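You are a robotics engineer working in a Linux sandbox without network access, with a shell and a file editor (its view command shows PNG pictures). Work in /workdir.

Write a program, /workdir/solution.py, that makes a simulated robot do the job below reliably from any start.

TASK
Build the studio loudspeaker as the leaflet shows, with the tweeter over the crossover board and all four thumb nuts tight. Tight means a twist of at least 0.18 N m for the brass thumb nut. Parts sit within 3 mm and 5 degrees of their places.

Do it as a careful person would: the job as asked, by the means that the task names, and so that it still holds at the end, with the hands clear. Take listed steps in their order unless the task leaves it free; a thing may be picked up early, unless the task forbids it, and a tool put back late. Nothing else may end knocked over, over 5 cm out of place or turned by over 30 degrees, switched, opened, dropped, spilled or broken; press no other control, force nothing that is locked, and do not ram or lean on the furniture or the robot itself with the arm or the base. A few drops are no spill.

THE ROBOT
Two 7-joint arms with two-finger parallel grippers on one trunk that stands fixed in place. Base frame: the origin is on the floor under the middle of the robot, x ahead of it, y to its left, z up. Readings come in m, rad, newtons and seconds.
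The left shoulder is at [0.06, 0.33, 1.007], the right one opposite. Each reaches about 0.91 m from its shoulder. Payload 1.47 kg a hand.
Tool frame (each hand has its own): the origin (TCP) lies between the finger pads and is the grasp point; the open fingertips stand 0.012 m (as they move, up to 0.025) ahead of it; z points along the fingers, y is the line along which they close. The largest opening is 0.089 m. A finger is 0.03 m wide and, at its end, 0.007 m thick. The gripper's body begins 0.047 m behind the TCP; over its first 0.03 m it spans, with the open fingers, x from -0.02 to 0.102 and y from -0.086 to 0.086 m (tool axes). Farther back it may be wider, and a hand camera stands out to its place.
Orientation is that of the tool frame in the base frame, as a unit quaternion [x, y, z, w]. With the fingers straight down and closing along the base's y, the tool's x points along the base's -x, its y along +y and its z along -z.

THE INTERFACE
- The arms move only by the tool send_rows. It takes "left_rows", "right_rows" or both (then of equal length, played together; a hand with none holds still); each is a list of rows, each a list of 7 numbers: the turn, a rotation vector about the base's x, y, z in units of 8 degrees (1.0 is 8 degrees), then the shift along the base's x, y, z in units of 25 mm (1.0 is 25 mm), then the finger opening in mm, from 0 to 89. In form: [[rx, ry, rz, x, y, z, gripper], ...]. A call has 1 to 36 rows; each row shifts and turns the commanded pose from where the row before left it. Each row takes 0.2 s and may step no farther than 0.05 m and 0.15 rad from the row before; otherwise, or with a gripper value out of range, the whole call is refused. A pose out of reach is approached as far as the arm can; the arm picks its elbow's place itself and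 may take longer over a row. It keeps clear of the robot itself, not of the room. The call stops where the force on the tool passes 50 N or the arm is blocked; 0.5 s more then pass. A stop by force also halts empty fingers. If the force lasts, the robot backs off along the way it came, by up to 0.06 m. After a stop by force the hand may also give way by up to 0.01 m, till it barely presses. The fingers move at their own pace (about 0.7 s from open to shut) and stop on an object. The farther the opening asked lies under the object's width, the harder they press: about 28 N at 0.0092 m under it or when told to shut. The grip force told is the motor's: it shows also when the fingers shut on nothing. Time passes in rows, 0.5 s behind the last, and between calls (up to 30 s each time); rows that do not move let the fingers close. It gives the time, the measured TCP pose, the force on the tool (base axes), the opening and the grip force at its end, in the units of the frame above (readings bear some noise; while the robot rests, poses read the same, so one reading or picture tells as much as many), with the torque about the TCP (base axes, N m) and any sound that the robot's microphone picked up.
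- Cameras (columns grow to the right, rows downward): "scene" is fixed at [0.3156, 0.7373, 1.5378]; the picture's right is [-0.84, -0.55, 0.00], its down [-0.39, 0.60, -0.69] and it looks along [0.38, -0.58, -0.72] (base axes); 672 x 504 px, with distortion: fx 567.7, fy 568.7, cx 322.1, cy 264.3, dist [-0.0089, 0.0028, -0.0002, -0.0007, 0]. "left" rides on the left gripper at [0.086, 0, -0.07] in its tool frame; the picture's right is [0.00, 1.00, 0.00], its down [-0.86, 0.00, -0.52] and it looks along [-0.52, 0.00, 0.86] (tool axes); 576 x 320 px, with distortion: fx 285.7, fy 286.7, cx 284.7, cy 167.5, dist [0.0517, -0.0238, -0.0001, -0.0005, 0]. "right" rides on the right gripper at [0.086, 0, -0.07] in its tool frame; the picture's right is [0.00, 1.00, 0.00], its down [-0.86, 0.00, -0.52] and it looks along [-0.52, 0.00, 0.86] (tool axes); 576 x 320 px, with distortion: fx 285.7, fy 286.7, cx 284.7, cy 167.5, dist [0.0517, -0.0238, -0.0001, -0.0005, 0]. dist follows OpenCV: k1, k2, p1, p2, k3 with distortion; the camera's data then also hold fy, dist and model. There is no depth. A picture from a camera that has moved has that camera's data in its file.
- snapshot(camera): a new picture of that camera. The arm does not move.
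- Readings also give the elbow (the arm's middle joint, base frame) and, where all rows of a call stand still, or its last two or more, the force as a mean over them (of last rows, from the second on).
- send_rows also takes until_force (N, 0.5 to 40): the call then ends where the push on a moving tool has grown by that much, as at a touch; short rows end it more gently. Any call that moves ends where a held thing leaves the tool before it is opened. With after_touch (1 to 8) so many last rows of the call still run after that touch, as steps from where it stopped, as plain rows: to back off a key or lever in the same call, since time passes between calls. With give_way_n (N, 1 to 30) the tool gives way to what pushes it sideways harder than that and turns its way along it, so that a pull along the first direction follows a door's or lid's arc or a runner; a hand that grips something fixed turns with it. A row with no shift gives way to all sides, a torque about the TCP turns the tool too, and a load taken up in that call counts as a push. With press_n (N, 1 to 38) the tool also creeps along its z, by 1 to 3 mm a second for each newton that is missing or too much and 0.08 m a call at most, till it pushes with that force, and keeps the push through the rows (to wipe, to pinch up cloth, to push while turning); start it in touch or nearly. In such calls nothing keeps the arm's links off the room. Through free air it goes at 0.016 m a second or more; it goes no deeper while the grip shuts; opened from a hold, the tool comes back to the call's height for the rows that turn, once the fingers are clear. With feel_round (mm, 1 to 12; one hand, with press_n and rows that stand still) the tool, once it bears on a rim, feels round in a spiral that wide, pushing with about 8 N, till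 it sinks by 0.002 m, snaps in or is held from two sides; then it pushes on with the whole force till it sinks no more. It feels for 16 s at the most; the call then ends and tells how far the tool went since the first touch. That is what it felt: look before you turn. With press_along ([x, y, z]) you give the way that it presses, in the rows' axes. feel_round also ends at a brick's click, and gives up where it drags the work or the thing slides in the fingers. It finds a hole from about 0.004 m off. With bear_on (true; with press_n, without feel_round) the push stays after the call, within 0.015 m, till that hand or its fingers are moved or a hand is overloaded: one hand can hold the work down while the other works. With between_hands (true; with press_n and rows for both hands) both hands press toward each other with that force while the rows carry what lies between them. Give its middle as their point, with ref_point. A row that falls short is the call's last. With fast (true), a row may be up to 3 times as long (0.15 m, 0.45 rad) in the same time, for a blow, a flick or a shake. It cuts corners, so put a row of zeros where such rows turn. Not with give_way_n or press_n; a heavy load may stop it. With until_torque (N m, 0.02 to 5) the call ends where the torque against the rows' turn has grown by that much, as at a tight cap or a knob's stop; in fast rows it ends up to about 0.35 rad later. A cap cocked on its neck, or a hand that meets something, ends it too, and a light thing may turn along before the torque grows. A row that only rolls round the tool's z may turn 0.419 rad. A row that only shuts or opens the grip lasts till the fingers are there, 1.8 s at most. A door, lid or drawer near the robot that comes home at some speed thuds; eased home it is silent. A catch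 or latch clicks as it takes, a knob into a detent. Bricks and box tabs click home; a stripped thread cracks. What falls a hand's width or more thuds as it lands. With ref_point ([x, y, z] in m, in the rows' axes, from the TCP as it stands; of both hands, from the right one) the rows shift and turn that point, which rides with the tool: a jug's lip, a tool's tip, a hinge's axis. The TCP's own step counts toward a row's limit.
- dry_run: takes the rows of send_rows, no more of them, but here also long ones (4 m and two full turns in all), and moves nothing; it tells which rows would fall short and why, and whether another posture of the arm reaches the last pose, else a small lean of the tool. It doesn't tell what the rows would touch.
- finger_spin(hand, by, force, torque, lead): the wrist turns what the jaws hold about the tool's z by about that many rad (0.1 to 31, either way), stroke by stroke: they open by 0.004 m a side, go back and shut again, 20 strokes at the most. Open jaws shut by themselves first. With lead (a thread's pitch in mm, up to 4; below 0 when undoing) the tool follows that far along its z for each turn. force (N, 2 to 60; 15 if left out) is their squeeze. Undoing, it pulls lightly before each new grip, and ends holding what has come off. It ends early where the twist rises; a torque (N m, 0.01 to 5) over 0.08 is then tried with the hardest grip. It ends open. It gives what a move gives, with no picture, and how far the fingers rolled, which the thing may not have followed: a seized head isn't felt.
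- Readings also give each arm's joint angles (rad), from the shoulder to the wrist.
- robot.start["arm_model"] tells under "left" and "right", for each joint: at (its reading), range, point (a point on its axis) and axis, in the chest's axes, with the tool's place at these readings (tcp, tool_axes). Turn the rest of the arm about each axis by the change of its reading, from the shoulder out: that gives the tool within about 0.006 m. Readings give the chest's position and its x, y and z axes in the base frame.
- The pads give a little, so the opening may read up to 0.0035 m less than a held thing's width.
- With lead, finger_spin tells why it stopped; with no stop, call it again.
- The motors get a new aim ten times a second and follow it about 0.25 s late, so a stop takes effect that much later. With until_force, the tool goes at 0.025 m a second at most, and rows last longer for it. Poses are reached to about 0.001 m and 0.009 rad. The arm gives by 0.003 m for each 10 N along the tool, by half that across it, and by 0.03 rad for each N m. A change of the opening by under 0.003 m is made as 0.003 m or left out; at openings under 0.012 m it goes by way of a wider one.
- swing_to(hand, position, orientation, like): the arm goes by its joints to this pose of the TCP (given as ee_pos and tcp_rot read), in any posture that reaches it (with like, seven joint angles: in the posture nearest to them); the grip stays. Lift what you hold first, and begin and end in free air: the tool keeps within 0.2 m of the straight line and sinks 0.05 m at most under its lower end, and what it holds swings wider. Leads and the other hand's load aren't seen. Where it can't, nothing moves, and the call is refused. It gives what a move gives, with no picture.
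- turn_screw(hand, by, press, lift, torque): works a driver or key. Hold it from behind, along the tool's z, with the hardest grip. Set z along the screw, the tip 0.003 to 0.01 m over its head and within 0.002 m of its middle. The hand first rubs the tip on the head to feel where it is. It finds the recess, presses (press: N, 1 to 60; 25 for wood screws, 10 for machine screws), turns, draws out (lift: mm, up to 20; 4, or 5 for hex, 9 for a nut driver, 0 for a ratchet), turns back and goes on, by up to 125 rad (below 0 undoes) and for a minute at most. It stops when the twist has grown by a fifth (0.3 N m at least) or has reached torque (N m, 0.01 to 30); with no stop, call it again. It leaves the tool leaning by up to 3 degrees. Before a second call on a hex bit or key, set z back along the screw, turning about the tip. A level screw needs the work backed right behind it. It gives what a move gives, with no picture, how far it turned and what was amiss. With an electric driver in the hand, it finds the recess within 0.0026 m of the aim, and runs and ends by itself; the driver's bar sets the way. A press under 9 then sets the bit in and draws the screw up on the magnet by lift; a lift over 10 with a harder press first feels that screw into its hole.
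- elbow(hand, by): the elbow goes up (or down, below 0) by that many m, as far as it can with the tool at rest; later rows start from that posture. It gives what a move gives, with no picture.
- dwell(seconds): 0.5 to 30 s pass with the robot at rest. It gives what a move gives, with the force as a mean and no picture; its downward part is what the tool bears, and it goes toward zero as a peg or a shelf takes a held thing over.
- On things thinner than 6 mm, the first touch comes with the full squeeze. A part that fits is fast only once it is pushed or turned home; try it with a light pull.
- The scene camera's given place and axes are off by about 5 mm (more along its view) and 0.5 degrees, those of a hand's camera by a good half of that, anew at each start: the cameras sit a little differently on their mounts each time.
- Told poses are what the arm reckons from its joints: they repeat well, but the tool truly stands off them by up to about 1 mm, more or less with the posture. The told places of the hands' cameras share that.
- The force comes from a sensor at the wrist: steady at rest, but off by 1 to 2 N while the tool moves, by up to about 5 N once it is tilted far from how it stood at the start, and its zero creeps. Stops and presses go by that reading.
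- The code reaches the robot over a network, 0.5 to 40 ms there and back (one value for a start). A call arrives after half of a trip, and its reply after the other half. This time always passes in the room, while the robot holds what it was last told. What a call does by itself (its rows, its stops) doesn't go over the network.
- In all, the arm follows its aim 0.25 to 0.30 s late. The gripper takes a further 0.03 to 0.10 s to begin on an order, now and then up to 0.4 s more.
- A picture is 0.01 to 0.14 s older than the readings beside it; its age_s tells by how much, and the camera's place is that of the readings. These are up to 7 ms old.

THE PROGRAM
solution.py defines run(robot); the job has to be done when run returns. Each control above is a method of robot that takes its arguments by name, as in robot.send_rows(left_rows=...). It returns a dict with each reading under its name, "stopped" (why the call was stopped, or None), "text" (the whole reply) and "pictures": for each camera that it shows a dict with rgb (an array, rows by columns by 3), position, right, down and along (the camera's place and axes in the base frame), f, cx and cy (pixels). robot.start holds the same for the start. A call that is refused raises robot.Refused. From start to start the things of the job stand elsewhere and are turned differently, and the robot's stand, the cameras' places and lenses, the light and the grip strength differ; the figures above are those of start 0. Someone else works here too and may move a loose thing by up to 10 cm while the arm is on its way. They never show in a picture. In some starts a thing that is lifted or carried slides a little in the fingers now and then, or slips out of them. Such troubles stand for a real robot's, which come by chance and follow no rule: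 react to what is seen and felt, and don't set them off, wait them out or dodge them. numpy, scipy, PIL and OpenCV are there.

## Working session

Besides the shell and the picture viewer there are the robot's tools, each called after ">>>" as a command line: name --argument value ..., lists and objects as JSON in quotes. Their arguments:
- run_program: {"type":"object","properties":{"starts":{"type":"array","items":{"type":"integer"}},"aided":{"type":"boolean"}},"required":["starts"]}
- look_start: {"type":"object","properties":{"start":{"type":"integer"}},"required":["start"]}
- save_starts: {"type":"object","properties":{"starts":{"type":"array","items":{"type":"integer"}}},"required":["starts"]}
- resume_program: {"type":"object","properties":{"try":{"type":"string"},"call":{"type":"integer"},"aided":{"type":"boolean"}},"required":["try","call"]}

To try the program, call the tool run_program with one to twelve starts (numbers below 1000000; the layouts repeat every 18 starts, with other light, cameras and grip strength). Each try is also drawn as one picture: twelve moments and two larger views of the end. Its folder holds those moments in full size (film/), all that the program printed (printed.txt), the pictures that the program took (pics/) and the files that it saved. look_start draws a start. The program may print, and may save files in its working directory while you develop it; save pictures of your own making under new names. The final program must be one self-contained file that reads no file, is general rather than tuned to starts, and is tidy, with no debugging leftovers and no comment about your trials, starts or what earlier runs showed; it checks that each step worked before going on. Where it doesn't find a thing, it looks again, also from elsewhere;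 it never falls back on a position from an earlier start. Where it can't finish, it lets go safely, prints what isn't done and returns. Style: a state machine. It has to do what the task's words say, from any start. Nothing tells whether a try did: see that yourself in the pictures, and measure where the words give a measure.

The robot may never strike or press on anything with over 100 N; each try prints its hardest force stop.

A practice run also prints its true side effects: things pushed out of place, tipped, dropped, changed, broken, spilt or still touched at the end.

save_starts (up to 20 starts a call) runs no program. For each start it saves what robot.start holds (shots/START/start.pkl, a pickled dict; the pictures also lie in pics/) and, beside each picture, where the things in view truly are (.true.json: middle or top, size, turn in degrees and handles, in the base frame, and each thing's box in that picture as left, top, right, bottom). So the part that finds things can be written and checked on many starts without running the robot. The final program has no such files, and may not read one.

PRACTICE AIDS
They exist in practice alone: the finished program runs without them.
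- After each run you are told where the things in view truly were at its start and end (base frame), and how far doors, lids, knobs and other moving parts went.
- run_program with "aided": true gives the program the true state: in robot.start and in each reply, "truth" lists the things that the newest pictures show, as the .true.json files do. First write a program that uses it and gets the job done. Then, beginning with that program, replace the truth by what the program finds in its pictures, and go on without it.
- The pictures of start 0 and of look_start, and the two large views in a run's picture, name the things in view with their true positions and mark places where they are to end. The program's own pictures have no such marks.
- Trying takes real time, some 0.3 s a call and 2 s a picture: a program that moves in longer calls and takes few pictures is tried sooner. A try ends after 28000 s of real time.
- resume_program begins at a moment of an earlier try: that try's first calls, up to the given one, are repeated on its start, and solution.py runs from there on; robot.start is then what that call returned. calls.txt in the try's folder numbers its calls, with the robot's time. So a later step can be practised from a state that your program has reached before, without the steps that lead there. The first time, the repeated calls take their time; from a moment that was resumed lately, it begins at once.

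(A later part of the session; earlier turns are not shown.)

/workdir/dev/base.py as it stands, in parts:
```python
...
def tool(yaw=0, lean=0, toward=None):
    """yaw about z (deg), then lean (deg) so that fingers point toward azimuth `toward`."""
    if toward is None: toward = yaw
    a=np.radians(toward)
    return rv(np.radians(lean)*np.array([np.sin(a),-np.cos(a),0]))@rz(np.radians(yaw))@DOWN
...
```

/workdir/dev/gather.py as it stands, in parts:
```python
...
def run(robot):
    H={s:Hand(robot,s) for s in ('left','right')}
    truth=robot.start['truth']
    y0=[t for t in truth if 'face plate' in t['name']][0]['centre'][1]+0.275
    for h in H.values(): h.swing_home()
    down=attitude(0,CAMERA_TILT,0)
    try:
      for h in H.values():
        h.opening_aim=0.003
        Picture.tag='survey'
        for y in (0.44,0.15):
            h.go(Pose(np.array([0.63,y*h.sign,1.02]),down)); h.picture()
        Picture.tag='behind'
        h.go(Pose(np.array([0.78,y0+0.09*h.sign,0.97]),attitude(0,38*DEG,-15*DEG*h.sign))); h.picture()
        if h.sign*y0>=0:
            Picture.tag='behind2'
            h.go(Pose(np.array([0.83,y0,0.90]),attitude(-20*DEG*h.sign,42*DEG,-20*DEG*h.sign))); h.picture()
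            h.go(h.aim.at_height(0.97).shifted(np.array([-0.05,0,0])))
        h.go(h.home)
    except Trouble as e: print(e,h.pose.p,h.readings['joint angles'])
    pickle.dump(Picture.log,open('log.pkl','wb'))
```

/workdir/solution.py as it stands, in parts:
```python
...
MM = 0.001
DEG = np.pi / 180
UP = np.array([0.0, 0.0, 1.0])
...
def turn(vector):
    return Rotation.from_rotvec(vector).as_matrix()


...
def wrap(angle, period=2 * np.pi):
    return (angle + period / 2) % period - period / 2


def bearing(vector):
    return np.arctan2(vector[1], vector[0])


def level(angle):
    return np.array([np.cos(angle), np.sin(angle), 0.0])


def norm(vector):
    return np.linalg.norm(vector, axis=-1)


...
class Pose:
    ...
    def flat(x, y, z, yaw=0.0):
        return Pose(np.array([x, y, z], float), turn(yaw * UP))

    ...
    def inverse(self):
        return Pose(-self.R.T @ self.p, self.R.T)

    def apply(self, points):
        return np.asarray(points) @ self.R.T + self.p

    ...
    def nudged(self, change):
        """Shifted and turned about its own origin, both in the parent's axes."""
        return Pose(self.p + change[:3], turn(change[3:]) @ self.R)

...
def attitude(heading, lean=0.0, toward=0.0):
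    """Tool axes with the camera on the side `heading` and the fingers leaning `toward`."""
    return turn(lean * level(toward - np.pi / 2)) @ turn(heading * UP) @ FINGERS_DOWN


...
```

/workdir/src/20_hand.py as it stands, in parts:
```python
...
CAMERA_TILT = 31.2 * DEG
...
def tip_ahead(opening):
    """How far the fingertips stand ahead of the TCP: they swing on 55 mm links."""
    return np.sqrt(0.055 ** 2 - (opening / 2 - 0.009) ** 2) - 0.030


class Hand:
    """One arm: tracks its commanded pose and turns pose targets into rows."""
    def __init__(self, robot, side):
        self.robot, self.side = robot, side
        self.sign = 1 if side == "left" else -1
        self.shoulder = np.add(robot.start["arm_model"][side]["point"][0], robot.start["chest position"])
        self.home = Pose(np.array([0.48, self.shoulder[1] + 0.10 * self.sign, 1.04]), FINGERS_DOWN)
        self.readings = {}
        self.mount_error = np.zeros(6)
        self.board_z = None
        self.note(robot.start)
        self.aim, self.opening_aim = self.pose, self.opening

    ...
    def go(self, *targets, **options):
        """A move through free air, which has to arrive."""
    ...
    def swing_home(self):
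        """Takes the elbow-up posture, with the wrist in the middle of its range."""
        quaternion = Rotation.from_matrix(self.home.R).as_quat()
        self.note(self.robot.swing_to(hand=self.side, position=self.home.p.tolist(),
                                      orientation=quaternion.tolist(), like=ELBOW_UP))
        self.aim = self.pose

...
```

View /workdir/my/a.png

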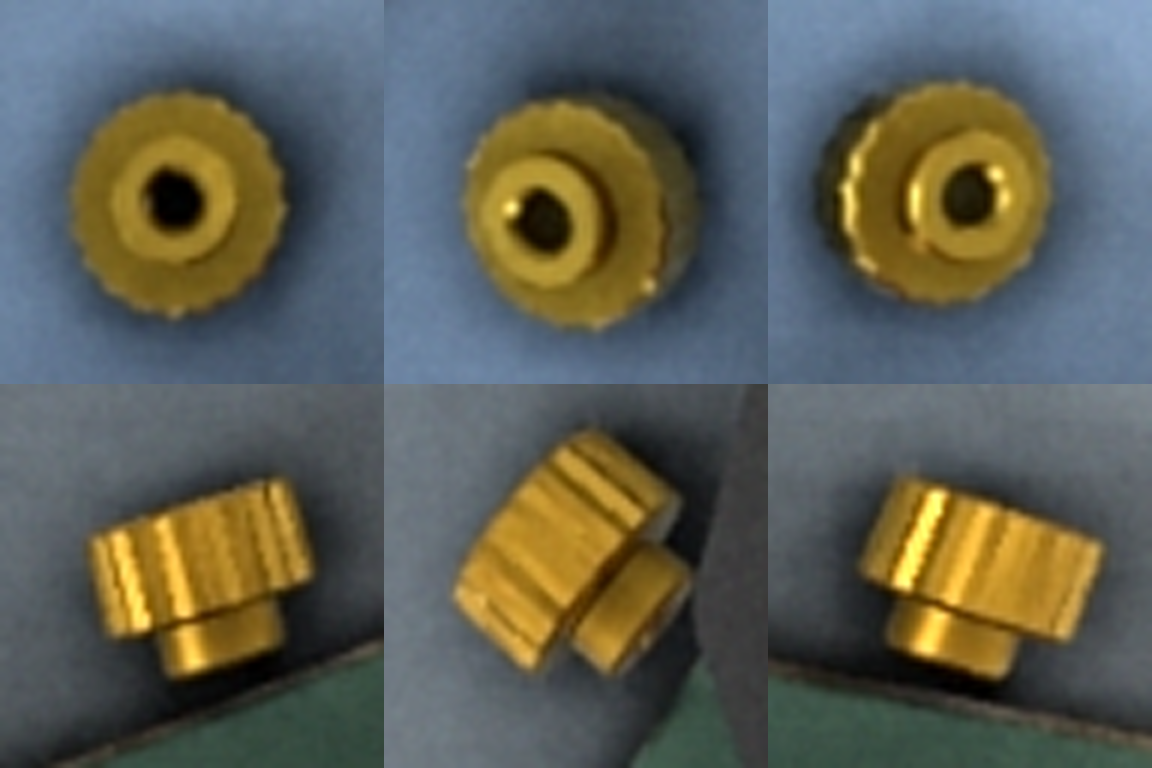

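```bash
cd /workdir
cat > src/12_parts.py <<'EOF'


# ------------------------------------------------------------ shapes of things

@dataclass(frozen=True)
class Solid:
    """An upright box (half sizes hx, hy) or cylinder (radius r), in metres."""
    x: float
    y: float
    z0: float
    z1: float
    hx: float = 0.0
    hy: float = 0.0
    r: float = 0.0

    def side_distance(self, points):
        out = np.abs(points[..., :2] - (self.x, self.y)) - (self.hx, self.hy)
        return norm(np.maximum(out, 0)) + np.minimum(out.max(-1), 0) - self.r

    def distance(self, points):
        """Signed distance to the solid with all that lies under it."""
        side, over = self.side_distance(points), points[..., 2] - self.z1
        return np.hypot(np.maximum(side, 0), np.maximum(over, 0)) + np.minimum(np.maximum(side, over), 0)

    def crossing(self, eye, points, grow):
        """Where each sight line enters and leaves the solid: 0 is the eye and 1 the point."""
        start, way = eye - (self.x, self.y, (self.z0 + self.z1) / 2), points - eye + 1e-12
        half = np.array([self.hx + self.r, self.hy + self.r, (self.z1 - self.z0) / 2]) + grow
        bounds = np.stack([(-half - start) / way, (half - start) / way])
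        enter, leave = bounds.min(0).max(-1), bounds.max(0).min(-1)
        if self.r:
            square = (way[..., :2] ** 2).sum(-1)
            middle = -(way[..., :2] @ start[:2]) / square
            spread = np.sqrt(np.maximum(middle ** 2 - (start[:2] @ start[:2] - half[0] ** 2) / square, 0))
            enter, leave = np.maximum(enter, middle - spread), np.minimum(leave, middle + spread)
        return enter, leave

    def rims(self):
        if self.r:
            return np.vstack([circle_edge(self.x, self.y, z, self.r) for z in (self.z0, self.z1)])
        return np.vstack([box_edge(self.x, self.y, z, self.hx, self.hy) for z in (self.z0, self.z1)])

    def flanks(self, eye):
        """The upright lines that can bound the solid in a picture taken from `eye`."""
        if self.r:
            sight = eye[:2] - (self.x, self.y)
            aside = np.arccos(min(self.r / norm(sight), 1.0))
            feet = [self.r * level(bearing(sight) + s * aside)[:2] for s in (-1, 1)]
        else:
            feet = [(a * self.hx, b * self.hy) for a in (-1, 1) for b in (-1, 1)]
        return np.vstack([line_edge((self.x + x, self.y + y, self.z0), (self.x + x, self.y + y, self.z1))
                          for x, y in feet])

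    def skin(self, spacing=6 * MM):
        """Points all over the solid's surface."""
        if self.r:
            heights = np.linspace(self.z0, self.z1, 2 + int((self.z1 - self.z0) / spacing))
            return np.vstack([circle_edge(self.x, self.y, z, self.r)[:, :3] for z in heights])
        spans = [(self.x - self.hx, self.x + self.hx), (self.y - self.hy, self.y + self.hy), (self.z0, self.z1)]
        grid = np.stack(np.meshgrid(*[np.linspace(a, b, 2 + int((b - a) / spacing)) for a, b in spans]), -1)
        outer = np.ones(grid.shape[:3], bool)
        outer[1:-1, 1:-1, 1:-1] = False
        return grid[outer]


def line_edge(a, b):
    """Edge samples: rows of point and tangent."""
    a, b = np.array(a), np.array(b)
    count = int(np.clip(norm(b - a) / (2.5 * MM), 1, 36))
    along = (np.arange(count)[:, None] + 1) / (count + 1)
    return np.hstack([a + along * (b - a), np.tile((b - a) / norm(b - a), (count, 1))])


def circle_edge(x, y, z, r):
    angle = np.linspace(0, 2 * np.pi, int(np.clip(r / (0.4 * MM), 14, 64)), endpoint=False)
    cos, sin = np.cos(angle), np.sin(angle)
    return np.stack([x + r * cos, y + r * sin, z + 0 * cos, -sin, cos, 0 * cos], 1)


def box_edge(x, y, z, hx, hy):
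    corners = [(x - hx, y - hy, z), (x + hx, y - hy, z), (x + hx, y + hy, z), (x - hx, y + hy, z)]
    return np.vstack([line_edge(corners[i - 1], corners[i]) for i in range(4)])


# The five helpers below take millimetres.

def drum(r, z0, z1, x=0, y=0):
    return Solid(x * MM, y * MM, z0 * MM, z1 * MM, r=r * MM)


def slab(hx, hy, z0, z1, x=0, y=0):
    return Solid(x * MM, y * MM, z0 * MM, z1 * MM, hx * MM, hy * MM)


def ring(r, z, x=0, y=0):
    return circle_edge(x * MM, y * MM, z * MM, r * MM)


def frame(hx, hy, z, x=0, y=0):
    return box_edge(x * MM, y * MM, z * MM, hx * MM, hy * MM)


def place(x, y, z):
    return Pose.flat(x * MM, y * MM, z * MM)


@dataclass(frozen=True)
class Patch:
    """A region of a thing, at one height, that has a colour or lacks it."""
    colour: str
    z: float
    inside: tuple
    outside: tuple = ()
    present: bool = True


@dataclass(frozen=True, eq=False)
class Kind:
    """A sort of thing. Its origin is the middle of its foot."""
    name: str
    solids: tuple
    marks: tuple = ()            # sharp edges on its faces
    outlined: bool = True        # whether its outline is fitted too
    patches: tuple = ()
    symmetry: float = 0.0        # the turn after which it looks the same; 0 for round things
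    seat: Pose = None            # its place in the cabinet
    grip_width: float = 0.0
    grip_at: tuple = (0, 0, 0)   # the middle between the fingertips
    grip_headings: tuple = ()    # the ways that the hand may face on it; none for any
    grip_play: float = 0.012     # how much wider the fingers come in

    @property
    def height(self):
        return max(s.z1 for s in self.solids)

    @property
    def radius(self):
        return max(np.hypot(abs(s.x) + s.hx, abs(s.y) + s.hy) + s.r for s in self.solids)


STUDS = [(x, y) for x in (56, -56) for y in (96, -96)]
WOOFER_HOLE, TWEETER_HOLE, PORT_HOLE = (0, 38), (23, -56), (-33, -56)
BRIDGE = np.subtract(TWEETER_HOLE, WOOFER_HOLE)
FINGER_HALF_WIDTH = 15


def plate_kind(name, colour, thickness, radii, z):
    """A plate is held by the bridge between its woofer and tweeter holes, which is near its middle."""
    holes = list(zip(radii, (WOOFER_HOLE, TWEETER_HOLE, PORT_HOLE)))
    near, far = (np.sqrt(r ** 2 - FINGER_HALF_WIDTH ** 2) for r in radii[:2])
    width = norm(BRIDGE) - near - far
    x, y = WOOFER_HOLE + BRIDGE / norm(BRIDGE) * (near + width / 2)
    top = thickness * MM
    return Kind(
        name, (slab(70, 110, 0, thickness),), outlined=False, symmetry=2 * np.pi, seat=place(0, 0, z),
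        marks=(frame(70, 110, thickness), *(ring(r, thickness, *at) for r, at in holes),
               *(ring(3.6, thickness, *at) for at in STUDS)),
        patches=(Patch(colour, top, (slab(67, 107, 0, 0),), tuple(drum(r + 3, 0, 0, *at) for r, at in holes)),
                 Patch(colour, top, tuple(drum(r - 5, 0, 0, *at) for r, at in holes[:1]), present=False),
                 Patch(colour, top, tuple(drum(r - 8, 0, 0, *at) for r, at in holes[1:]), present=False),
                 Patch(colour, top, (slab(82, 122, 0, 0),), (slab(75, 115, 0, 0),), present=False)),
        grip_width=width * MM, grip_at=(x * MM, y * MM, -4 * MM), grip_play=0.005,
        grip_headings=(bearing(BRIDGE) + np.pi / 2, bearing(BRIDGE) - np.pi / 2))


def band(colour, z, inner, outer, present=True):
    return Patch(colour, z * MM, (drum(outer, 0, 0),), (drum(inner, 0, 0),) if inner else (), present)


KIT_BOARD = Kind(
    "kit board", (slab(175, 450, -12, 0),), marks=(frame(175, 450, 0),), outlined=False, symmetry=np.pi)
FIXTURES = (drum(11, 0, 12, -92, 110), drum(39, 0, 9, -90, 340),
            slab(60, 100, 0, 16, 80, 275), slab(60, 100, 0, 16, 80, -275))
STUD_SOLIDS = tuple(drum(3, 84, 124, *at) for at in STUDS)
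CABINET = Kind(
    "cabinet", symmetry=2 * np.pi, outlined=False,
    solids=(slab(70, 110, 0, 12), *(slab(6, 110, 0, 84, x=x) for x in (-64, 64)),
            *(slab(70, 6, 0, 84, y=y) for y in (-104, 104)), *STUD_SOLIDS),
    marks=(frame(70, 110, 84), frame(58, 98, 84), frame(55, 34.5, 18, y=44), frame(51, 29.5, 18, y=44)),
    patches=(Patch("wood", 0.084, (slab(68, 108, 0, 0),), (slab(50, 90, 0, 0),)),
             Patch("wood", 0.084, (slab(82, 122, 0, 0),), (slab(72, 112, 0, 0),), present=False)),
    grip_width=0.012, grip_at=(-0.064, 0, 0.064), grip_headings=(np.pi / 2, -np.pi / 2), grip_play=0.02)
BLOCK = Kind(
    "damping block", (slab(50, 28, 0.5, 29),), symmetry=np.pi, seat=place(0, 44, 12),
    patches=(Patch("white", 0.030, (slab(47, 25, 0, 0),)),
             Patch("white", 0.030, (slab(62, 40, 0, 0),), (slab(53, 31, 0, 0),), present=False)),
    grip_width=0.056, grip_at=(0, 0, 0.020), grip_headings=(0, np.pi))
CAPACITORS = tuple(slab(19.5, 4.5, 2, 11, y=y) for y in (-24.5, 24.5))
CROSSOVER = Kind(
    "crossover board", (slab(43, 32, 0, 2), drum(17, 2, 34), *CAPACITORS), symmetry=np.pi, seat=place(0, -52, 12),
    marks=(ring(3.2, 2, x=34), ring(3.2, 2, x=-34), ring(17, 34)),
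    patches=(Patch("circuit", 0.002, tuple(slab(8, 28, 0, 0, x=x) for x in (-32, 32))),
             Patch("brass", 0.010, CAPACITORS), band("dark", 34, 0, 13)),
    grip_width=0.034, grip_at=(0, 0, 0.019))
BAFFLE = plate_kind("baffle board", "wood", 12, (44.3, 21.7, 16.7), 84)
FACE_PLATE = plate_kind("face plate", "white", 8, (46.8, 24, 18), 99)
WOOFER = Kind(
    "woofer", (drum(30, 0, 14), drum(43.5, 31, 40), drum(52, 40, 43), drum(10, 30, 55), drum(4, 55, 64)),
    marks=(ring(36, 42),), seat=place(*WOOFER_HOLE, 56),
    patches=(band("brass", 40, 22, 33), band("dark", 43, 39, 50)),
    grip_width=0.020, grip_at=(0, 0, 0.045))
TWEETER = Kind(
    "tweeter", (drum(20, 0, 20), drum(28, 20, 23), drum(22.5, 23, 35)), seat=place(*TWEETER_HOLE, 76),
    patches=(band("dark", 32, 13, 24), band("dark", 29, 0, 6, False), band("dark", 25, 35, 41, False)),
    grip_width=0.045, grip_at=(0, 0, 0.026))
PORT = Kind(
    "bass port tube", (drum(15.5, 0, 43), drum(21, 43, 46), drum(17.4, 46, 56)), marks=(ring(13, 56),),
    seat=place(*PORT_HOLE, 53),
    patches=(band("slate", 52, 12, 19), band("dark", 56, 0, 10), band("slate", 46, 27, 33, False)),
    grip_width=0.035, grip_at=(0, 0, 0.048))
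NUT = Kind(
    "thumb nut", (drum(7.5, 0, 6), drum(12.7, 6, 18)), marks=(ring(3.3, 18), ring(3.3, 0)),
    patches=(band("brass", 15, 4, 10), band("brass", 15, 19, 23, False)),
    grip_width=0.0255, grip_at=(0, 0, 0.007))


@dataclass(eq=False)
class Thing:
    kind: Kind
    pose: Pose = None            # None while it is not known where it lies
    seat: Pose = None
    seated: bool = False

    def body(self):
        return self.pose, self.kind.solids


def hand_solids(opening):
    """The gripper with its camera as boxes in the tool frame, the fingers first."""
    half, tip = opening / 2 / MM, tip_ahead(opening) / MM
    steps = [(10, 7, 5, 0), (15, 7, 17, 5), (15, 12, 40, 17), (12, 18, 50, 40), (12, 32, 64, 50), (10, 41, 85, 64)]
    fingers = [slab(hx, thick / 2, tip - back, tip - front, y=side * (half + thick / 2))
               for hx, thick, back, front in steps for side in (-1, 1)]
    return (*fingers, slab(20, 46, -77, -47), slab(38, 56, -150, -77),
            slab(16, 18, -90, -52, x=86), slab(25, 25, -145, -95, x=-45))
EOF
cat > src/30_vision.py <<'EOF'


# -------------------------------------------------------------------- vision

BOARD_GREEN = np.log([0.70, 0.86])   # red and blue against green on the kit board
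EDGE_STRENGTH = 0.035                # the weakest step in log colour, for each pixel, that counts as an edge


def soft(value, edge, width):
    return np.clip(0.5 + (value - edge) / (2 * width), 0, 1)


class Picture:
    """A picture of a hand's camera, with the hand's pose at that moment."""

    def __init__(self, data, hand):
        self.data, self.hand = data, hand
        self.tool, self.opening = hand.pose, hand.opening
        axes = np.column_stack([data["right"], data["down"], data["along"]])
        self.told = Pose(np.array(data["position"], float), Rotation.from_matrix(axes).as_matrix())
        rgb = np.asarray(data["rgb"], np.float32)
        self.size = np.array(rgb.shape[1::-1])
        self.tones = np.log(cv2.GaussianBlur(rgb, (0, 0), 0.6) + 0.35 * np.median(rgb) + 5)
        self.smooth = np.log(cv2.GaussianBlur(rgb, (0, 0), 0.9) + 4)
        self.colours = None

    @property
    def camera(self):
        error = self.hand.mount_error
        return self.told @ Pose(error[:3], turn(error[3:]))

    def project(self, points):
        data, local = self.data, self.camera.local(points)
        depth = np.maximum(local[..., 2], 1e-3)
        x, y = np.clip(local[..., 0] / depth, -1.6, 1.6), np.clip(local[..., 1] / depth, -1.2, 1.2)
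        k1, k2, p1, p2, k3 = data["dist"]
        r2 = x * x + y * y
        radial = 1 + r2 * (k1 + r2 * (k2 + r2 * k3))
        return np.stack([data["f"] * (x * radial + 2 * p1 * x * y + p2 * (r2 + 2 * x * x)) + data["cx"],
                         data["fy"] * (y * radial + p1 * (r2 + 2 * y * y) + 2 * p2 * x * y) + data["cy"]], -1)

    def shows(self, points, screens=(), border=4):
        """Which points lie in the picture, hidden neither by the fingers nor by the bodies in `screens`."""
        pixels = self.project(points)
        seen = ((pixels > border) & (pixels < self.size - 1 - border)).all(-1)
        eye = self.camera.p
        for pose, solids in [(self.tool, hand_solids(self.opening)[:10]), *screens]:
            local_eye, local = pose.local(eye), pose.local(points[seen])
            clear = np.ones(len(local), bool)
            for solid in solids:
                enter, leave = solid.crossing(local_eye, local, 1.2 * MM if pose is self.tool else -0.3 * MM)
                clear &= (enter >= leave) | (enter > 1) | (leave < 0)
            seen[seen] = clear
        return seen

    def colour(self, name):
        """How much each pixel belongs to a colour class, judged against the green of the kit board."""
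        if self.colours is None:
            light = self.smooth.mean(-1)
            red, blue = self.smooth[..., 0] - self.smooth[..., 1], self.smooth[..., 2] - self.smooth[..., 1]
            green = (red < -0.12) & (red > -0.7) & (blue < 0.06) & (red + blue < -0.22)
            if green.mean() > 0.03:
                self.hand.balance = (np.median(red[green]) - BOARD_GREEN[0], np.median(blue[green]) - BOARD_GREEN[1],
                                     np.percentile(light[green], 65))
            red, blue, light = (a - b for a, b in zip((red, blue, light), self.hand.balance))
            grey = soft(red, -0.24, 0.06) * soft(-red, -0.17, 0.06) * soft(blue, -0.22, 0.08)
            brass = soft(-blue, 1.0, 0.15) * soft(red, -0.05, 0.1) * soft(-red, -0.6, 0.1)
            self.colours = {
                "board": soft(-red, 0.22, 0.06) * soft(red, -0.7, 0.1) * soft(-blue, -0.03, 0.06),
                "circuit": soft(-red, 0.7, 0.15),
                "brass": brass,
                "wood": soft(red - blue, 0.38, 0.1) * soft(red, 0.1, 0.06) * (1 - brass),
                "white": grey * soft(light, 0.33, 0.12) * soft(-blue, -0.16, 0.06),
                "slate": grey * soft(-light, -0.2, 0.15),
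                "dark": soft(-light, 0.55, 0.2) * soft(-red, -0.25, 0.1)}
        return self.colours[name].astype(np.float32)

    def edges(self, kind, pose, screens):
        """The edge samples of a thing that this picture should show, in the thing's frame."""
        eye = pose.local(self.camera.p)
        samples = [np.zeros((0, 6)), *kind.marks]
        if kind.outlined:
            outline = np.vstack([edge for solid in kind.solids for edge in (solid.rims(), solid.flanks(eye))])
            for solid in kind.solids:
                enter, leave = solid.crossing(eye, outline[:, :3], -0.15 * MM)
                outline = outline[enter >= leave]
            samples.append(outline)
        samples = np.vstack(samples)
        return samples[self.shows(pose.apply(samples[:, :3]), [(pose, kind.solids), *screens])]

    def find_edges(self, points, tangents, span):
        """Looks across each expected edge for the real one: its pixel, its normal and whether there is one."""
        pixels = self.project(points)
        along = self.project(points + 1e-4 * tangents) - pixels
        along /= norm(along)[:, None] + 1e-12
        across = along[:, ::-1] * (1, -1)
        offsets = np.arange(-span - 1, span + 1.01, 0.5)
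        profile = 0
        for aside in (-1, 0, 1):
            at = ((pixels + aside * along)[:, None] + offsets[:, None] * across[:, None]).astype(np.float32)
            profile = profile + cv2.remap(self.tones, at[..., 0], at[..., 1], cv2.INTER_CUBIC,
                                          borderMode=cv2.BORDER_REPLICATE) / 3
        slope, offsets = norm(profile[:, 2:] - profile[:, :-2]), offsets[1:-1]
        peaks = (slope[:, 1:-1] >= slope[:, :-2]) & (slope[:, 1:-1] >= slope[:, 2:])
        best = np.argmax(slope[:, 1:-1] * peaks * np.exp(-0.5 * (offsets[1:-1] / span) ** 2), 1) + 1
        before, top, after = (slope[np.arange(len(best)), best + k] for k in (-1, 0, 1))
        offset = offsets[best] + 0.25 * np.clip((before - after) / np.minimum(before - 2 * top + after, -1e-9), -1, 1)
        floor = np.maximum(EDGE_STRENGTH, 0.3 * slope.max(1))
        return pixels + offset[:, None] * across, across, peaks.any(1) & (top > floor)


ON_A_SURFACE = np.array([0.02, 0.02, 1e-5, 1e-5, 1e-5, 0.3])


@dataclass
class Fit:
    pose: Pose
    quality: float       # the share of the expected edges that were found in place
    count: int           # how many edge samples should have been in view


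def fit_edges(kind, pose, pictures, freedom=ON_A_SURFACE, axes=np.eye(3), screens=(), spans=(7, 5, 3, 2, 2),
              calibrate=False):
    """Moves a thing's model onto its edges in the pictures.

    `freedom` tells how far it may be off, along and about `axes`. With `calibrate`, the error
    of the camera's mount is solved for as well.
    """
    hand = pictures[0].hand
    scale = np.r_[freedom, [0.003] * 3, [0.006] * 3] if calibrate else np.asarray(freedom, float)
    pivot = pose @ Pose.flat(0, 0, kind.grip_at[2])

    def moved(x):
        change = x * scale
        if calibrate:
            hand.mount_error = change[6:]
        return pivot.nudged(np.r_[axes @ change[:3], axes @ change[3:6]]) @ pivot.inverse() @ pose

    def misses(x):
        now = moved(x)
        return np.concatenate([((picture.project(now.apply(points)) - pixels) * across).sum(1)
                               for picture, points, pixels, across in matches])

    x = np.zeros(len(scale))
    for span in spans:
        now, matches, count = moved(x), [], 0
        for picture in pictures:
            samples = picture.edges(kind, now, screens)
            count += len(samples)
            if len(samples):
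                pixels, across, found = picture.find_edges(now.apply(samples[:, :3]), samples[:, 3:] @ now.R.T, span)
                matches.append((picture, samples[found, :3], pixels[found], across[found]))
        if sum(len(match[1]) for match in matches) < 8:
            return Fit(pose, 0.0, count)
        for _ in range(4):
            miss = misses(x)
            slopes = np.stack([(misses(x + 1e-4 * unit) - miss) / 1e-4 for unit in np.eye(len(x))], 1)
            weighted = slopes.T / (1 + (miss / (0.25 * span)) ** 2)
            x = x - np.linalg.solve(weighted @ slopes + np.eye(len(x)), weighted @ miss + x)
    return Fit(moved(x), float((np.abs(misses(x)) < 0.8).sum() / count), count)


class Overhead:
    """Pictures laid onto level planes over a stretch of the bench, to find things by their colours."""

    def __init__(self, pictures, low, high, cell, screens=()):
        self.pictures, self.cell, self.screens = pictures, cell, screens
        self.grid = np.stack(np.meshgrid(np.arange(low[0], high[0], cell), np.arange(low[1], high[1], cell),
                                         indexing="ij"), -1)
        self.planes = {}

    def plane(self, colour, z):
        """The summed colour and the summed weight of the pictures that show each cell."""
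        z = round(z, 3)
        if z not in self.planes:
            points = np.dstack([self.grid, np.full(self.grid.shape[:2], z)])
            self.planes[z] = []
            for picture in self.pictures:
                sight = picture.camera.p - points
                weight = picture.shows(points, self.screens, 1) * (sight[..., 2] / norm(sight)) ** 6
                self.planes[z].append((picture, picture.project(points).astype(np.float32), weight.astype(np.float32)))
        views = self.planes[z]
        weight = sum(w for _, _, w in views)
        share = sum(cv2.remap(picture.colour(colour), at[..., 0], at[..., 1], cv2.INTER_LINEAR) * w
                    for picture, at, w in views) / (weight + 1e-6)
        return share, (weight > 1e-3).astype(np.float32)

    def candidates(self, kind, floor, count=3, least=0.45):
        """The likeliest poses of a thing that stands at the height `floor`, best first."""
        half = int((kind.radius + 0.02) / self.cell)
        steps = np.arange(-half, half + 1) * self.cell
        stencil = np.stack(np.meshgrid(steps, steps, [0.0], indexing="ij"), -1)[:, :, 0]
        yaws = np.arange(0, kind.symmetry, 0.006 / kind.radius) if kind.symmetry else [0.0]
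        maps = [self.plane(patch.colour, floor + patch.z) for patch in kind.patches]
        best, best_yaw = np.zeros(self.grid.shape[:2]), np.zeros(self.grid.shape[:2])
        for yaw in yaws:
            local, score = stencil @ turn(yaw * UP), 1.0
            for patch, (share, seen) in zip(kind.patches, maps):
                mask = np.any([s.side_distance(local) < 0 for s in patch.inside], 0)
                for solid in patch.outside:
                    mask &= solid.side_distance(local) > 0
                mask = mask.astype(np.float32) / mask.sum()
                agree = cv2.filter2D(share if patch.present else seen - share, -1, mask, borderType=cv2.BORDER_CONSTANT)
                shown = cv2.filter2D(seen, -1, mask, borderType=cv2.BORDER_CONSTANT)
                unseen = 0.3 if patch.present else 0.6
                score = score * np.clip((agree + 0.25 * unseen * (1 - shown)) / (0.25 + 0.75 * shown), 0, 1)
            best_yaw = np.where(score > best, yaw, best_yaw)
            best = np.maximum(best, score)
        found = []
        for _ in range(count):
            at = np.unravel_index(np.argmax(best), best.shape)
            if best[at] ** (2 / len(maps)) < least:
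                break
            found.append((best[at] ** (2 / len(maps)), Pose.flat(*self.grid[at], floor, wrap(best_yaw[at]))))
            best[norm(self.grid - self.grid[at]) < min(1.5 * kind.radius, 0.03)] = 0
        return found
EOF
sed -i 's/^        self.board_z = None/        self.balance = (0.0, 0.0, np.log(85))\n        self.board_z = None/' src/20_hand.py
cat > dev/log.py <<'EOF'
import pickle
_log=[]; _tag=['']
_picture=Hand.picture
def _logged(self):
    p=_picture(self)
    _log.append(dict(data=p.data,side=self.side,p=p.tool.p,R=p.tool.R,opening=p.opening,tag=_tag[0],mount=self.mount_error.copy(),board_z=self.board_z))
    return p
Hand.picture=_logged
def save_log(): pickle.dump(_log,open('log.pkl','wb'))
EOF
cat > dev/gather3.py <<'EOF'
def run(robot):
    H={s:Hand(robot,s) for s in ('left','right')}
    truth=robot.start['truth']
    y0=[t for t in truth if 'face plate' in t['name']][0]['centre'][1]+0.275
    for h in H.values(): h.swing_home()
    down=attitude(0,CAMERA_TILT,0)
    try:
      for h in H.values():
        _tag[0]='survey'
        for x,y in ((0.58,0.43),(0.58,0.27),(0.58,0.08)):
            h.go(Pose(np.array([x,y*h.sign,1.03]),down)); h.picture()
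        _tag[0]='behind'
        h.go(Pose(np.array([0.76,y0+0.12*h.sign,1.0]),attitude(0,CAMERA_TILT,0))); h.picture()
        _tag[0]='cal'
        c=np.array([0.735,y0+0.275*h.sign,0.78])
        for hd,ln,up in ((-90,0,0.12),(0,28,0.11),(0,0,0.10),(90,0,0.12)):
            h.go(Pose(c+[-0.025 if ln==0 else 0,0,up],attitude(hd*DEG*h.sign,ln*DEG,0))); h.picture()
        h.go(h.home)
    except Trouble as e: print(e,h.pose.p,h.readings['joint angles'])
    save_log()
EOF
cat src/*.py dev/log.py dev/gather3.py > solution.py
```

```text
(no output)
```

>>> run_program --starts '[0,1,2,6,7,8,10,12,15]' --aided true

```text
start 0: the program ran to its end; ended at 53 s after 36 calls; force stops 0; side effects: none; picture: runs/008_start0/film.png
truly, at the start (base frame, m): crossover board middle [0.584, 0.353, 0.769], turned 79.0 degrees; damping block middle [0.535, -0.014, 0.767], turned 3.0 degrees; baffle board middle [0.735, 0.395, 0.774], turned -90.0 degrees; woofer middle [0.565, 0.46, 0.784], turned -90.0 degrees; tweeter middle [0.522, -0.198, 0.769], turned 51.0 degrees; bass port tube middle [0.501, 0.1, 0.78], turned -31.0 degrees; loudspeaker face plate middle [0.735, -0.155, 0.772], turned -90.0 degrees; brass thumb nut middle [0.639, -0.154, 0.761], turned 0.0 degrees; brass thumb nut middle [0.598, -0.135, 0.761], turned -88.0 degrees; brass thumb nut middle [0.481, 0.194, 0.761], turned 178.0 degrees; brass thumb nut middle [0.546, -0.105, 0.761], turned 139.0 degrees; loudspeaker kit board middle [0.655, 0.12, 0.754], turned -90.0 degrees; loudspeaker cabinet middle [0.717, 0.12, 0.814], turned -90.0 degrees
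truly, at the end (base frame, m): crossover board middle [0.584, 0.353, 0.769], turned 79.0 degrees; baffle board middle [0.735, 0.395, 0.774], turned -90.0 degrees; woofer middle [0.565, 0.46, 0.784], turned -90.0 degrees; tweeter middle [0.522, -0.198, 0.769], turned 51.0 degrees; bass port tube middle [0.501, 0.1, 0.78], turned -31.0 degrees; brass thumb nut middle [0.481, 0.194, 0.761], turned 178.0 degrees; brass thumb nut middle [0.546, -0.105, 0.761], turned 139.0 degrees; effects pedal box middle [0.637, -0.67, 0.764], turned -94.0 degrees; cassette pack middle [0.725, -0.65, 0.775], turned -87.0 degrees

start 1: the program ran to its end; ended at 54 s after 36 calls; force stops 0; side effects: none; picture: runs/008_start1/film.png
truly, at the start (base frame, m): crossover board middle [0.563, 0.32, 0.769], turned -90.0 degrees; damping block middle [0.55, -0.114, 0.767], turned 35.0 degrees; baffle board middle [0.735, 0.395, 0.774], turned -90.0 degrees; woofer middle [0.578, 0.558, 0.784], turned 56.0 degrees; tweeter middle [0.521, -0.256, 0.769], turned 6.0 degrees; bass port tube middle [0.559, 0.13, 0.78], turned 169.0 degrees; loudspeaker face plate middle [0.735, -0.155, 0.772], turned -90.0 degrees; brass thumb nut middle [0.53, 0.181, 0.761], turned -176.0 degrees; brass thumb nut middle [0.535, 0.064, 0.761], turned -94.0 degrees; brass thumb nut middle [0.564, -0.011, 0.761], turned 148.0 degrees; brass thumb nut middle [0.595, -0.29, 0.761], turned -57.0 degrees; loudspeaker kit board middle [0.655, 0.12, 0.754], turned -90.0 degrees; loudspeaker cabinet middle [0.717, 0.12, 0.814], turned -90.0 degrees
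truly, at the end (base frame, m): crossover board middle [0.563, 0.32, 0.769], turned -90.0 degrees; damping block middle [0.55, -0.114, 0.767], turned 35.0 degrees; baffle board middle [0.735, 0.395, 0.774], turned -90.0 degrees; woofer middle [0.578, 0.558, 0.784], turned 56.0 degrees; tweeter middle [0.521, -0.256, 0.769], turned 6.0 degrees; bass port tube middle [0.559, 0.13, 0.78], turned 169.0 degrees; loudspeaker face plate middle [0.735, -0.155, 0.772], turned -90.0 degrees; brass thumb nut middle [0.53, 0.181, 0.761], turned -176.0 degrees; brass thumb nut middle [0.535, 0.064, 0.761], turned -94.0 degrees; brass thumb nut middle [0.564, -0.011, 0.761], turned 148.0 degrees; brass thumb nut middle [0.595, -0.29, 0.761], turned -57.0 degrees

start 2: the program ran to its end; ended at 54 s after 36 calls; force stops 0; side effects: none; picture: runs/008_start2/film.png
truly, at the start (base frame, m): crossover board middle [0.583, -0.094, 0.769], turned 168.0 degrees; damping block middle [0.587, -0.244, 0.767], turned -62.0 degrees; baffle board middle [0.735, 0.245, 0.774], turned -90.0 degrees; woofer middle [0.527, 0.392, 0.784], turned -106.0 degrees; tweeter middle [0.579, -0.451, 0.769], turned -84.0 degrees; bass port tube middle [0.488, -0.051, 0.78], turned -11.0 degrees; loudspeaker face plate middle [0.735, -0.305, 0.772], turned -90.0 degrees; brass thumb nut middle [0.542, 0.025, 0.761], turned -63.0 degrees; brass thumb nut middle [0.483, -0.235, 0.761], turned -159.0 degrees; brass thumb nut middle [0.492, -0.191, 0.761], turned 8.0 degrees; loudspeaker kit board middle [0.655, -0.03, 0.754], turned -90.0 degrees; loudspeaker cabinet middle [0.717, -0.03, 0.814], turned -90.0 degrees
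truly, at the end (base frame, m): crossover board middle [0.583, -0.094, 0.769], turned 168.0 degrees; damping block middle [0.587, -0.244, 0.767], turned -62.0 degrees; baffle board middle [0.735, 0.245, 0.774], turned -90.0 degrees; woofer middle [0.527, 0.392, 0.784], turned -106.0 degrees; tweeter middle [0.579, -0.451, 0.769], turned -84.0 degrees; bass port tube middle [0.488, -0.051, 0.78], turned -11.0 degrees; loudspeaker face plate middle [0.735, -0.305, 0.772], turned -90.0 degrees; brass thumb nut middle [0.542, 0.025, 0.761], turned -63.0 degrees; brass thumb nut middle [0.483, -0.235, 0.761], turned -159.0 degrees; brass thumb nut middle [0.492, -0.191, 0.761], turned 8.0 degrees

start 6: the program ran to its end; ended at 54 s after 36 calls; force stops 0; side effects: none; picture: runs/008_start6/film.png
truly, at the start (base frame, m): crossover board middle [0.572, 0.241, 0.769], turned -40.0 degrees; damping block middle [0.603, -0.339, 0.767], turned -23.0 degrees; baffle board middle [0.735, 0.295, 0.774], turned -90.0 degrees; woofer middle [0.544, 0.448, 0.784], turned 119.0 degrees; tweeter middle [0.498, -0.348, 0.769], turned 123.0 degrees; bass port tube middle [0.52, 0.135, 0.78], turned -10.0 degrees; loudspeaker face plate middle [0.735, -0.255, 0.772], turned -90.0 degrees; brass thumb nut middle [0.867, 0.048, 0.749], turned -158.0 degrees; brass thumb nut middle [0.523, -0.125, 0.761], turned -99.0 degrees; brass thumb nut middle [0.489, -0.036, 0.761], turned -159.0 degrees; brass thumb nut middle [0.483, -0.249, 0.761], turned 132.0 degrees; loudspeaker kit board middle [0.655, 0.02, 0.754], turned -90.0 degrees; loudspeaker cabinet middle [0.717, 0.02, 0.814], turned -90.0 degrees
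truly, at the end (base frame, m): crossover board middle [0.572, 0.241, 0.769], turned -40.0 degrees; damping block middle [0.603, -0.339, 0.767], turned -23.0 degrees; baffle board middle [0.735, 0.295, 0.774], turned -90.0 degrees; woofer middle [0.544, 0.448, 0.784], turned 119.0 degrees; tweeter middle [0.498, -0.348, 0.769], turned 123.0 degrees; bass port tube middle [0.52, 0.135, 0.78], turned -10.0 degrees; loudspeaker face plate middle [0.735, -0.255, 0.772], turned -90.0 degrees; brass thumb nut middle [0.867, 0.048, 0.749], turned -158.0 degrees; brass thumb nut middle [0.523, -0.125, 0.761], turned -99.0 degrees; brass thumb nut middle [0.483, -0.249, 0.761], turned 132.0 degrees

start 7: the program ran to its end; ended at 54 s after 36 calls; force stops 0; side effects: none; picture: runs/008_start7/film.png
truly, at the start (base frame, m): crossover board middle [0.563, 0.27, 0.769], turned -90.0 degrees; damping block middle [0.527, -0.097, 0.767], turned -116.0 degrees; baffle board middle [0.735, 0.345, 0.774], turned -90.0 degrees; woofer middle [0.565, 0.41, 0.784], turned -90.0 degrees; tweeter middle [0.612, -0.201, 0.769], turned 147.0 degrees; bass port tube middle [0.828, 0.185, 0.78], turned -175.0 degrees; loudspeaker face plate middle [0.735, -0.205, 0.772], turned -90.0 degrees; brass thumb nut middle [0.58, 0.033, 0.761], turned -46.0 degrees; brass thumb nut middle [0.482, -0.237, 0.761], turned -70.0 degrees; brass thumb nut middle [0.485, -0.188, 0.761], turned 123.0 degrees; brass thumb nut middle [0.508, 0.039, 0.761], turned 95.0 degrees
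truly, at the end (base frame, m): crossover board middle [0.563, 0.27, 0.769], turned -90.0 degrees; damping block middle [0.527, -0.097, 0.767], turned -116.0 degrees; baffle board middle [0.735, 0.345, 0.774], turned -90.0 degrees; woofer middle [0.565, 0.41, 0.784], turned -90.0 degrees; bass port tube middle [0.828, 0.185, 0.78], turned -175.0 degrees; loudspeaker face plate middle [0.735, -0.205, 0.772], turned -90.0 degrees; brass thumb nut middle [0.58, 0.033, 0.761], turned -46.0 degrees; brass thumb nut middle [0.482, -0.237, 0.761], turned -70.0 degrees; brass thumb nut middle [0.485, -0.188, 0.761], turned 123.0 degrees; effects pedal box middle [0.637, -0.72, 0.764], turned -94.0 degrees

start 8: the program ran to its end; ended at 53 s after 36 calls; force stops 0; side effects: none; picture: runs/008_start8/film.png
truly, at the start (base frame, m): crossover board middle [0.509, 0.29, 0.769], turned 169.0 degrees; damping block middle [0.53, -0.246, 0.767], turned 157.0 degrees; baffle board middle [0.735, 0.345, 0.774], turned -90.0 degrees; woofer middle [0.565, 0.41, 0.784], turned -90.0 degrees; tweeter middle [0.522, -0.051, 0.769], turned 77.0 degrees; bass port tube middle [0.59, 0.043, 0.78], turned 78.0 degrees; loudspeaker face plate middle [0.735, -0.205, 0.772], turned -90.0 degrees; brass thumb nut middle [0.502, 0.143, 0.761], turned -25.0 degrees; brass thumb nut middle [0.615, -0.196, 0.761], turned 64.0 degrees; brass thumb nut middle [0.844, 0.045, 0.752], turned 86.0 degrees; brass thumb nut middle [0.526, 0.015, 0.761], turned 162.0 degrees; loudspeaker kit board middle [0.655, 0.07, 0.754], turned -90.0 degrees; loudspeaker cabinet middle [0.717, 0.07, 0.814], turned -90.0 degrees
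truly, at the end (base frame, m): crossover board middle [0.509, 0.29, 0.769], turned 169.0 degrees; damping block middle [0.53, -0.246, 0.767], turned 157.0 degrees; baffle board middle [0.735, 0.345, 0.774], turned -90.0 degrees; woofer middle [0.565, 0.41, 0.784], turned -90.0 degrees; bass port tube middle [0.59, 0.043, 0.78], turned 78.0 degrees; loudspeaker face plate middle [0.735, -0.205, 0.772], turned -90.0 degrees; brass thumb nut middle [0.502, 0.143, 0.761], turned -25.0 degrees; brass thumb nut middle [0.615, -0.196, 0.761], turned 64.0 degrees; brass thumb nut middle [0.844, 0.045, 0.752], turned 86.0 degrees; brass thumb nut middle [0.526, 0.015, 0.761], turned 162.0 degrees

start 10: the program ran to its end; ended at 55 s after 36 calls; force stops 0; side effects: none; picture: runs/008_start10/film.png
truly, at the start (base frame, m): crossover board middle [0.546, 0.111, 0.769], turned 76.0 degrees; damping block middle [0.614, -0.362, 0.767], turned -176.0 degrees; baffle board middle [0.735, 0.195, 0.774], turned -90.0 degrees; woofer middle [0.589, 0.333, 0.784], turned 83.0 degrees; tweeter middle [0.522, -0.354, 0.769], turned -6.0 degrees; bass port tube middle [0.488, 0.3, 0.78], turned 61.0 degrees; loudspeaker face plate middle [0.735, -0.355, 0.772], turned -90.0 degrees; brass thumb nut middle [0.56, -0.217, 0.761], turned -163.0 degrees; brass thumb nut middle [0.527, -0.085, 0.761], turned -62.0 degrees; brass thumb nut middle [0.549, -0.136, 0.761], turned 165.0 degrees; brass thumb nut middle [0.826, -0.102, 0.761], turned -108.0 degrees
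truly, at the end (base frame, m): crossover board middle [0.546, 0.111, 0.769], turned 76.0 degrees; baffle board middle [0.735, 0.195, 0.774], turned -90.0 degrees; woofer middle [0.589, 0.333, 0.784], turned 83.0 degrees; tweeter middle [0.522, -0.354, 0.769], turned -6.0 degrees; bass port tube middle [0.488, 0.3, 0.78], turned 61.0 degrees; loudspeaker face plate middle [0.735, -0.355, 0.772], turned -90.0 degrees; brass thumb nut middle [0.56, -0.217, 0.761], turned -163.0 degrees; brass thumb nut middle [0.527, -0.085, 0.761], turned -62.0 degrees; brass thumb nut middle [0.549, -0.136, 0.761], turned 165.0 degrees; brass thumb nut middle [0.826, -0.102, 0.761], turned -108.0 degrees

start 12: the program ran to its end; ended at 53 s after 36 calls; force stops 0; side effects: none; picture: runs/008_start12/film.png
truly, at the start (base frame, m): crossover board middle [0.537, 0.238, 0.769], turned 92.0 degrees; damping block middle [0.531, -0.197, 0.767], turned -58.0 degrees; baffle board middle [0.735, 0.295, 0.774], turned -90.0 degrees; woofer middle [0.578, 0.459, 0.784], turned 86.0 degrees; tweeter middle [0.583, -0.331, 0.769], turned 57.0 degrees; bass port tube middle [0.606, 0.033, 0.78], turned -10.0 degrees; loudspeaker face plate middle [0.735, -0.255, 0.772], turned -90.0 degrees; brass thumb nut middle [0.493, 0.07, 0.761], turned -17.0 degrees; brass thumb nut middle [0.487, -0.093, 0.761], turned -6.0 degrees; brass thumb nut middle [0.598, -0.047, 0.761], turned -148.0 degrees; brass thumb nut middle [0.564, -0.108, 0.761], turned 159.0 degrees
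truly, at the end (base frame, m): crossover board middle [0.537, 0.238, 0.769], turned 92.0 degrees; damping block middle [0.531, -0.197, 0.767], turned -58.0 degrees; baffle board middle [0.735, 0.295, 0.774], turned -90.0 degrees; woofer middle [0.578, 0.459, 0.784], turned 86.0 degrees; tweeter middle [0.583, -0.331, 0.769], turned 57.0 degrees; bass port tube middle [0.606, 0.033, 0.78], turned -10.0 degrees; loudspeaker face plate middle [0.735, -0.255, 0.772], turned -90.0 degrees; brass thumb nut middle [0.493, 0.07, 0.761], turned -17.0 degrees; brass thumb nut middle [0.487, -0.093, 0.761], turned -6.0 degrees; brass thumb nut middle [0.564, -0.108, 0.761], turned 159.0 degrees

start 15: the program ran to its end; ended at 55 s after 36 calls; force stops 0; side effects: none; picture: runs/008_start15/film.png
truly, at the start (base frame, m): crossover board middle [0.58, 0.24, 0.769], turned -102.0 degrees; damping block middle [0.56, -0.18, 0.767], turned -90.0 degrees; baffle board middle [0.735, 0.295, 0.774], turned -90.0 degrees; woofer middle [0.565, 0.36, 0.784], turned -90.0 degrees; tweeter middle [0.609, -0.288, 0.769], turned -127.0 degrees; bass port tube middle [0.588, 0.069, 0.78], turned -4.0 degrees; loudspeaker face plate middle [0.735, -0.255, 0.772], turned -90.0 degrees; brass thumb nut middle [0.536, -0.238, 0.761], turned 108.0 degrees; brass thumb nut middle [0.535, 0.035, 0.761], turned 116.0 degrees; brass thumb nut middle [0.501, 0.246, 0.761], turned 170.0 degrees; brass thumb nut middle [0.571, -0.118, 0.761], turned 161.0 degrees; loudspeaker kit board middle [0.655, 0.02, 0.754], turned -90.0 degrees; loudspeaker cabinet middle [0.717, 0.02, 0.814], turned -90.0 degrees
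truly, at the end (base frame, m): crossover board middle [0.58, 0.24, 0.769], turned -102.0 degrees; damping block middle [0.56, -0.18, 0.767], turned -90.0 degrees; baffle board middle [0.735, 0.295, 0.774], turned -90.0 degrees; woofer middle [0.565, 0.36, 0.784], turned -90.0 degrees; tweeter middle [0.609, -0.288, 0.769], turned -127.0 degrees; bass port tube middle [0.588, 0.069, 0.78], turned -4.0 degrees; loudspeaker face plate middle [0.735, -0.255, 0.772], turned -90.0 degrees; brass thumb nut middle [0.536, -0.238, 0.761], turned 108.0 degrees; brass thumb nut middle [0.501, 0.246, 0.761], turned 170.0 degrees; brass thumb nut middle [0.571, -0.118, 0.761], turned 161.0 degrees
```

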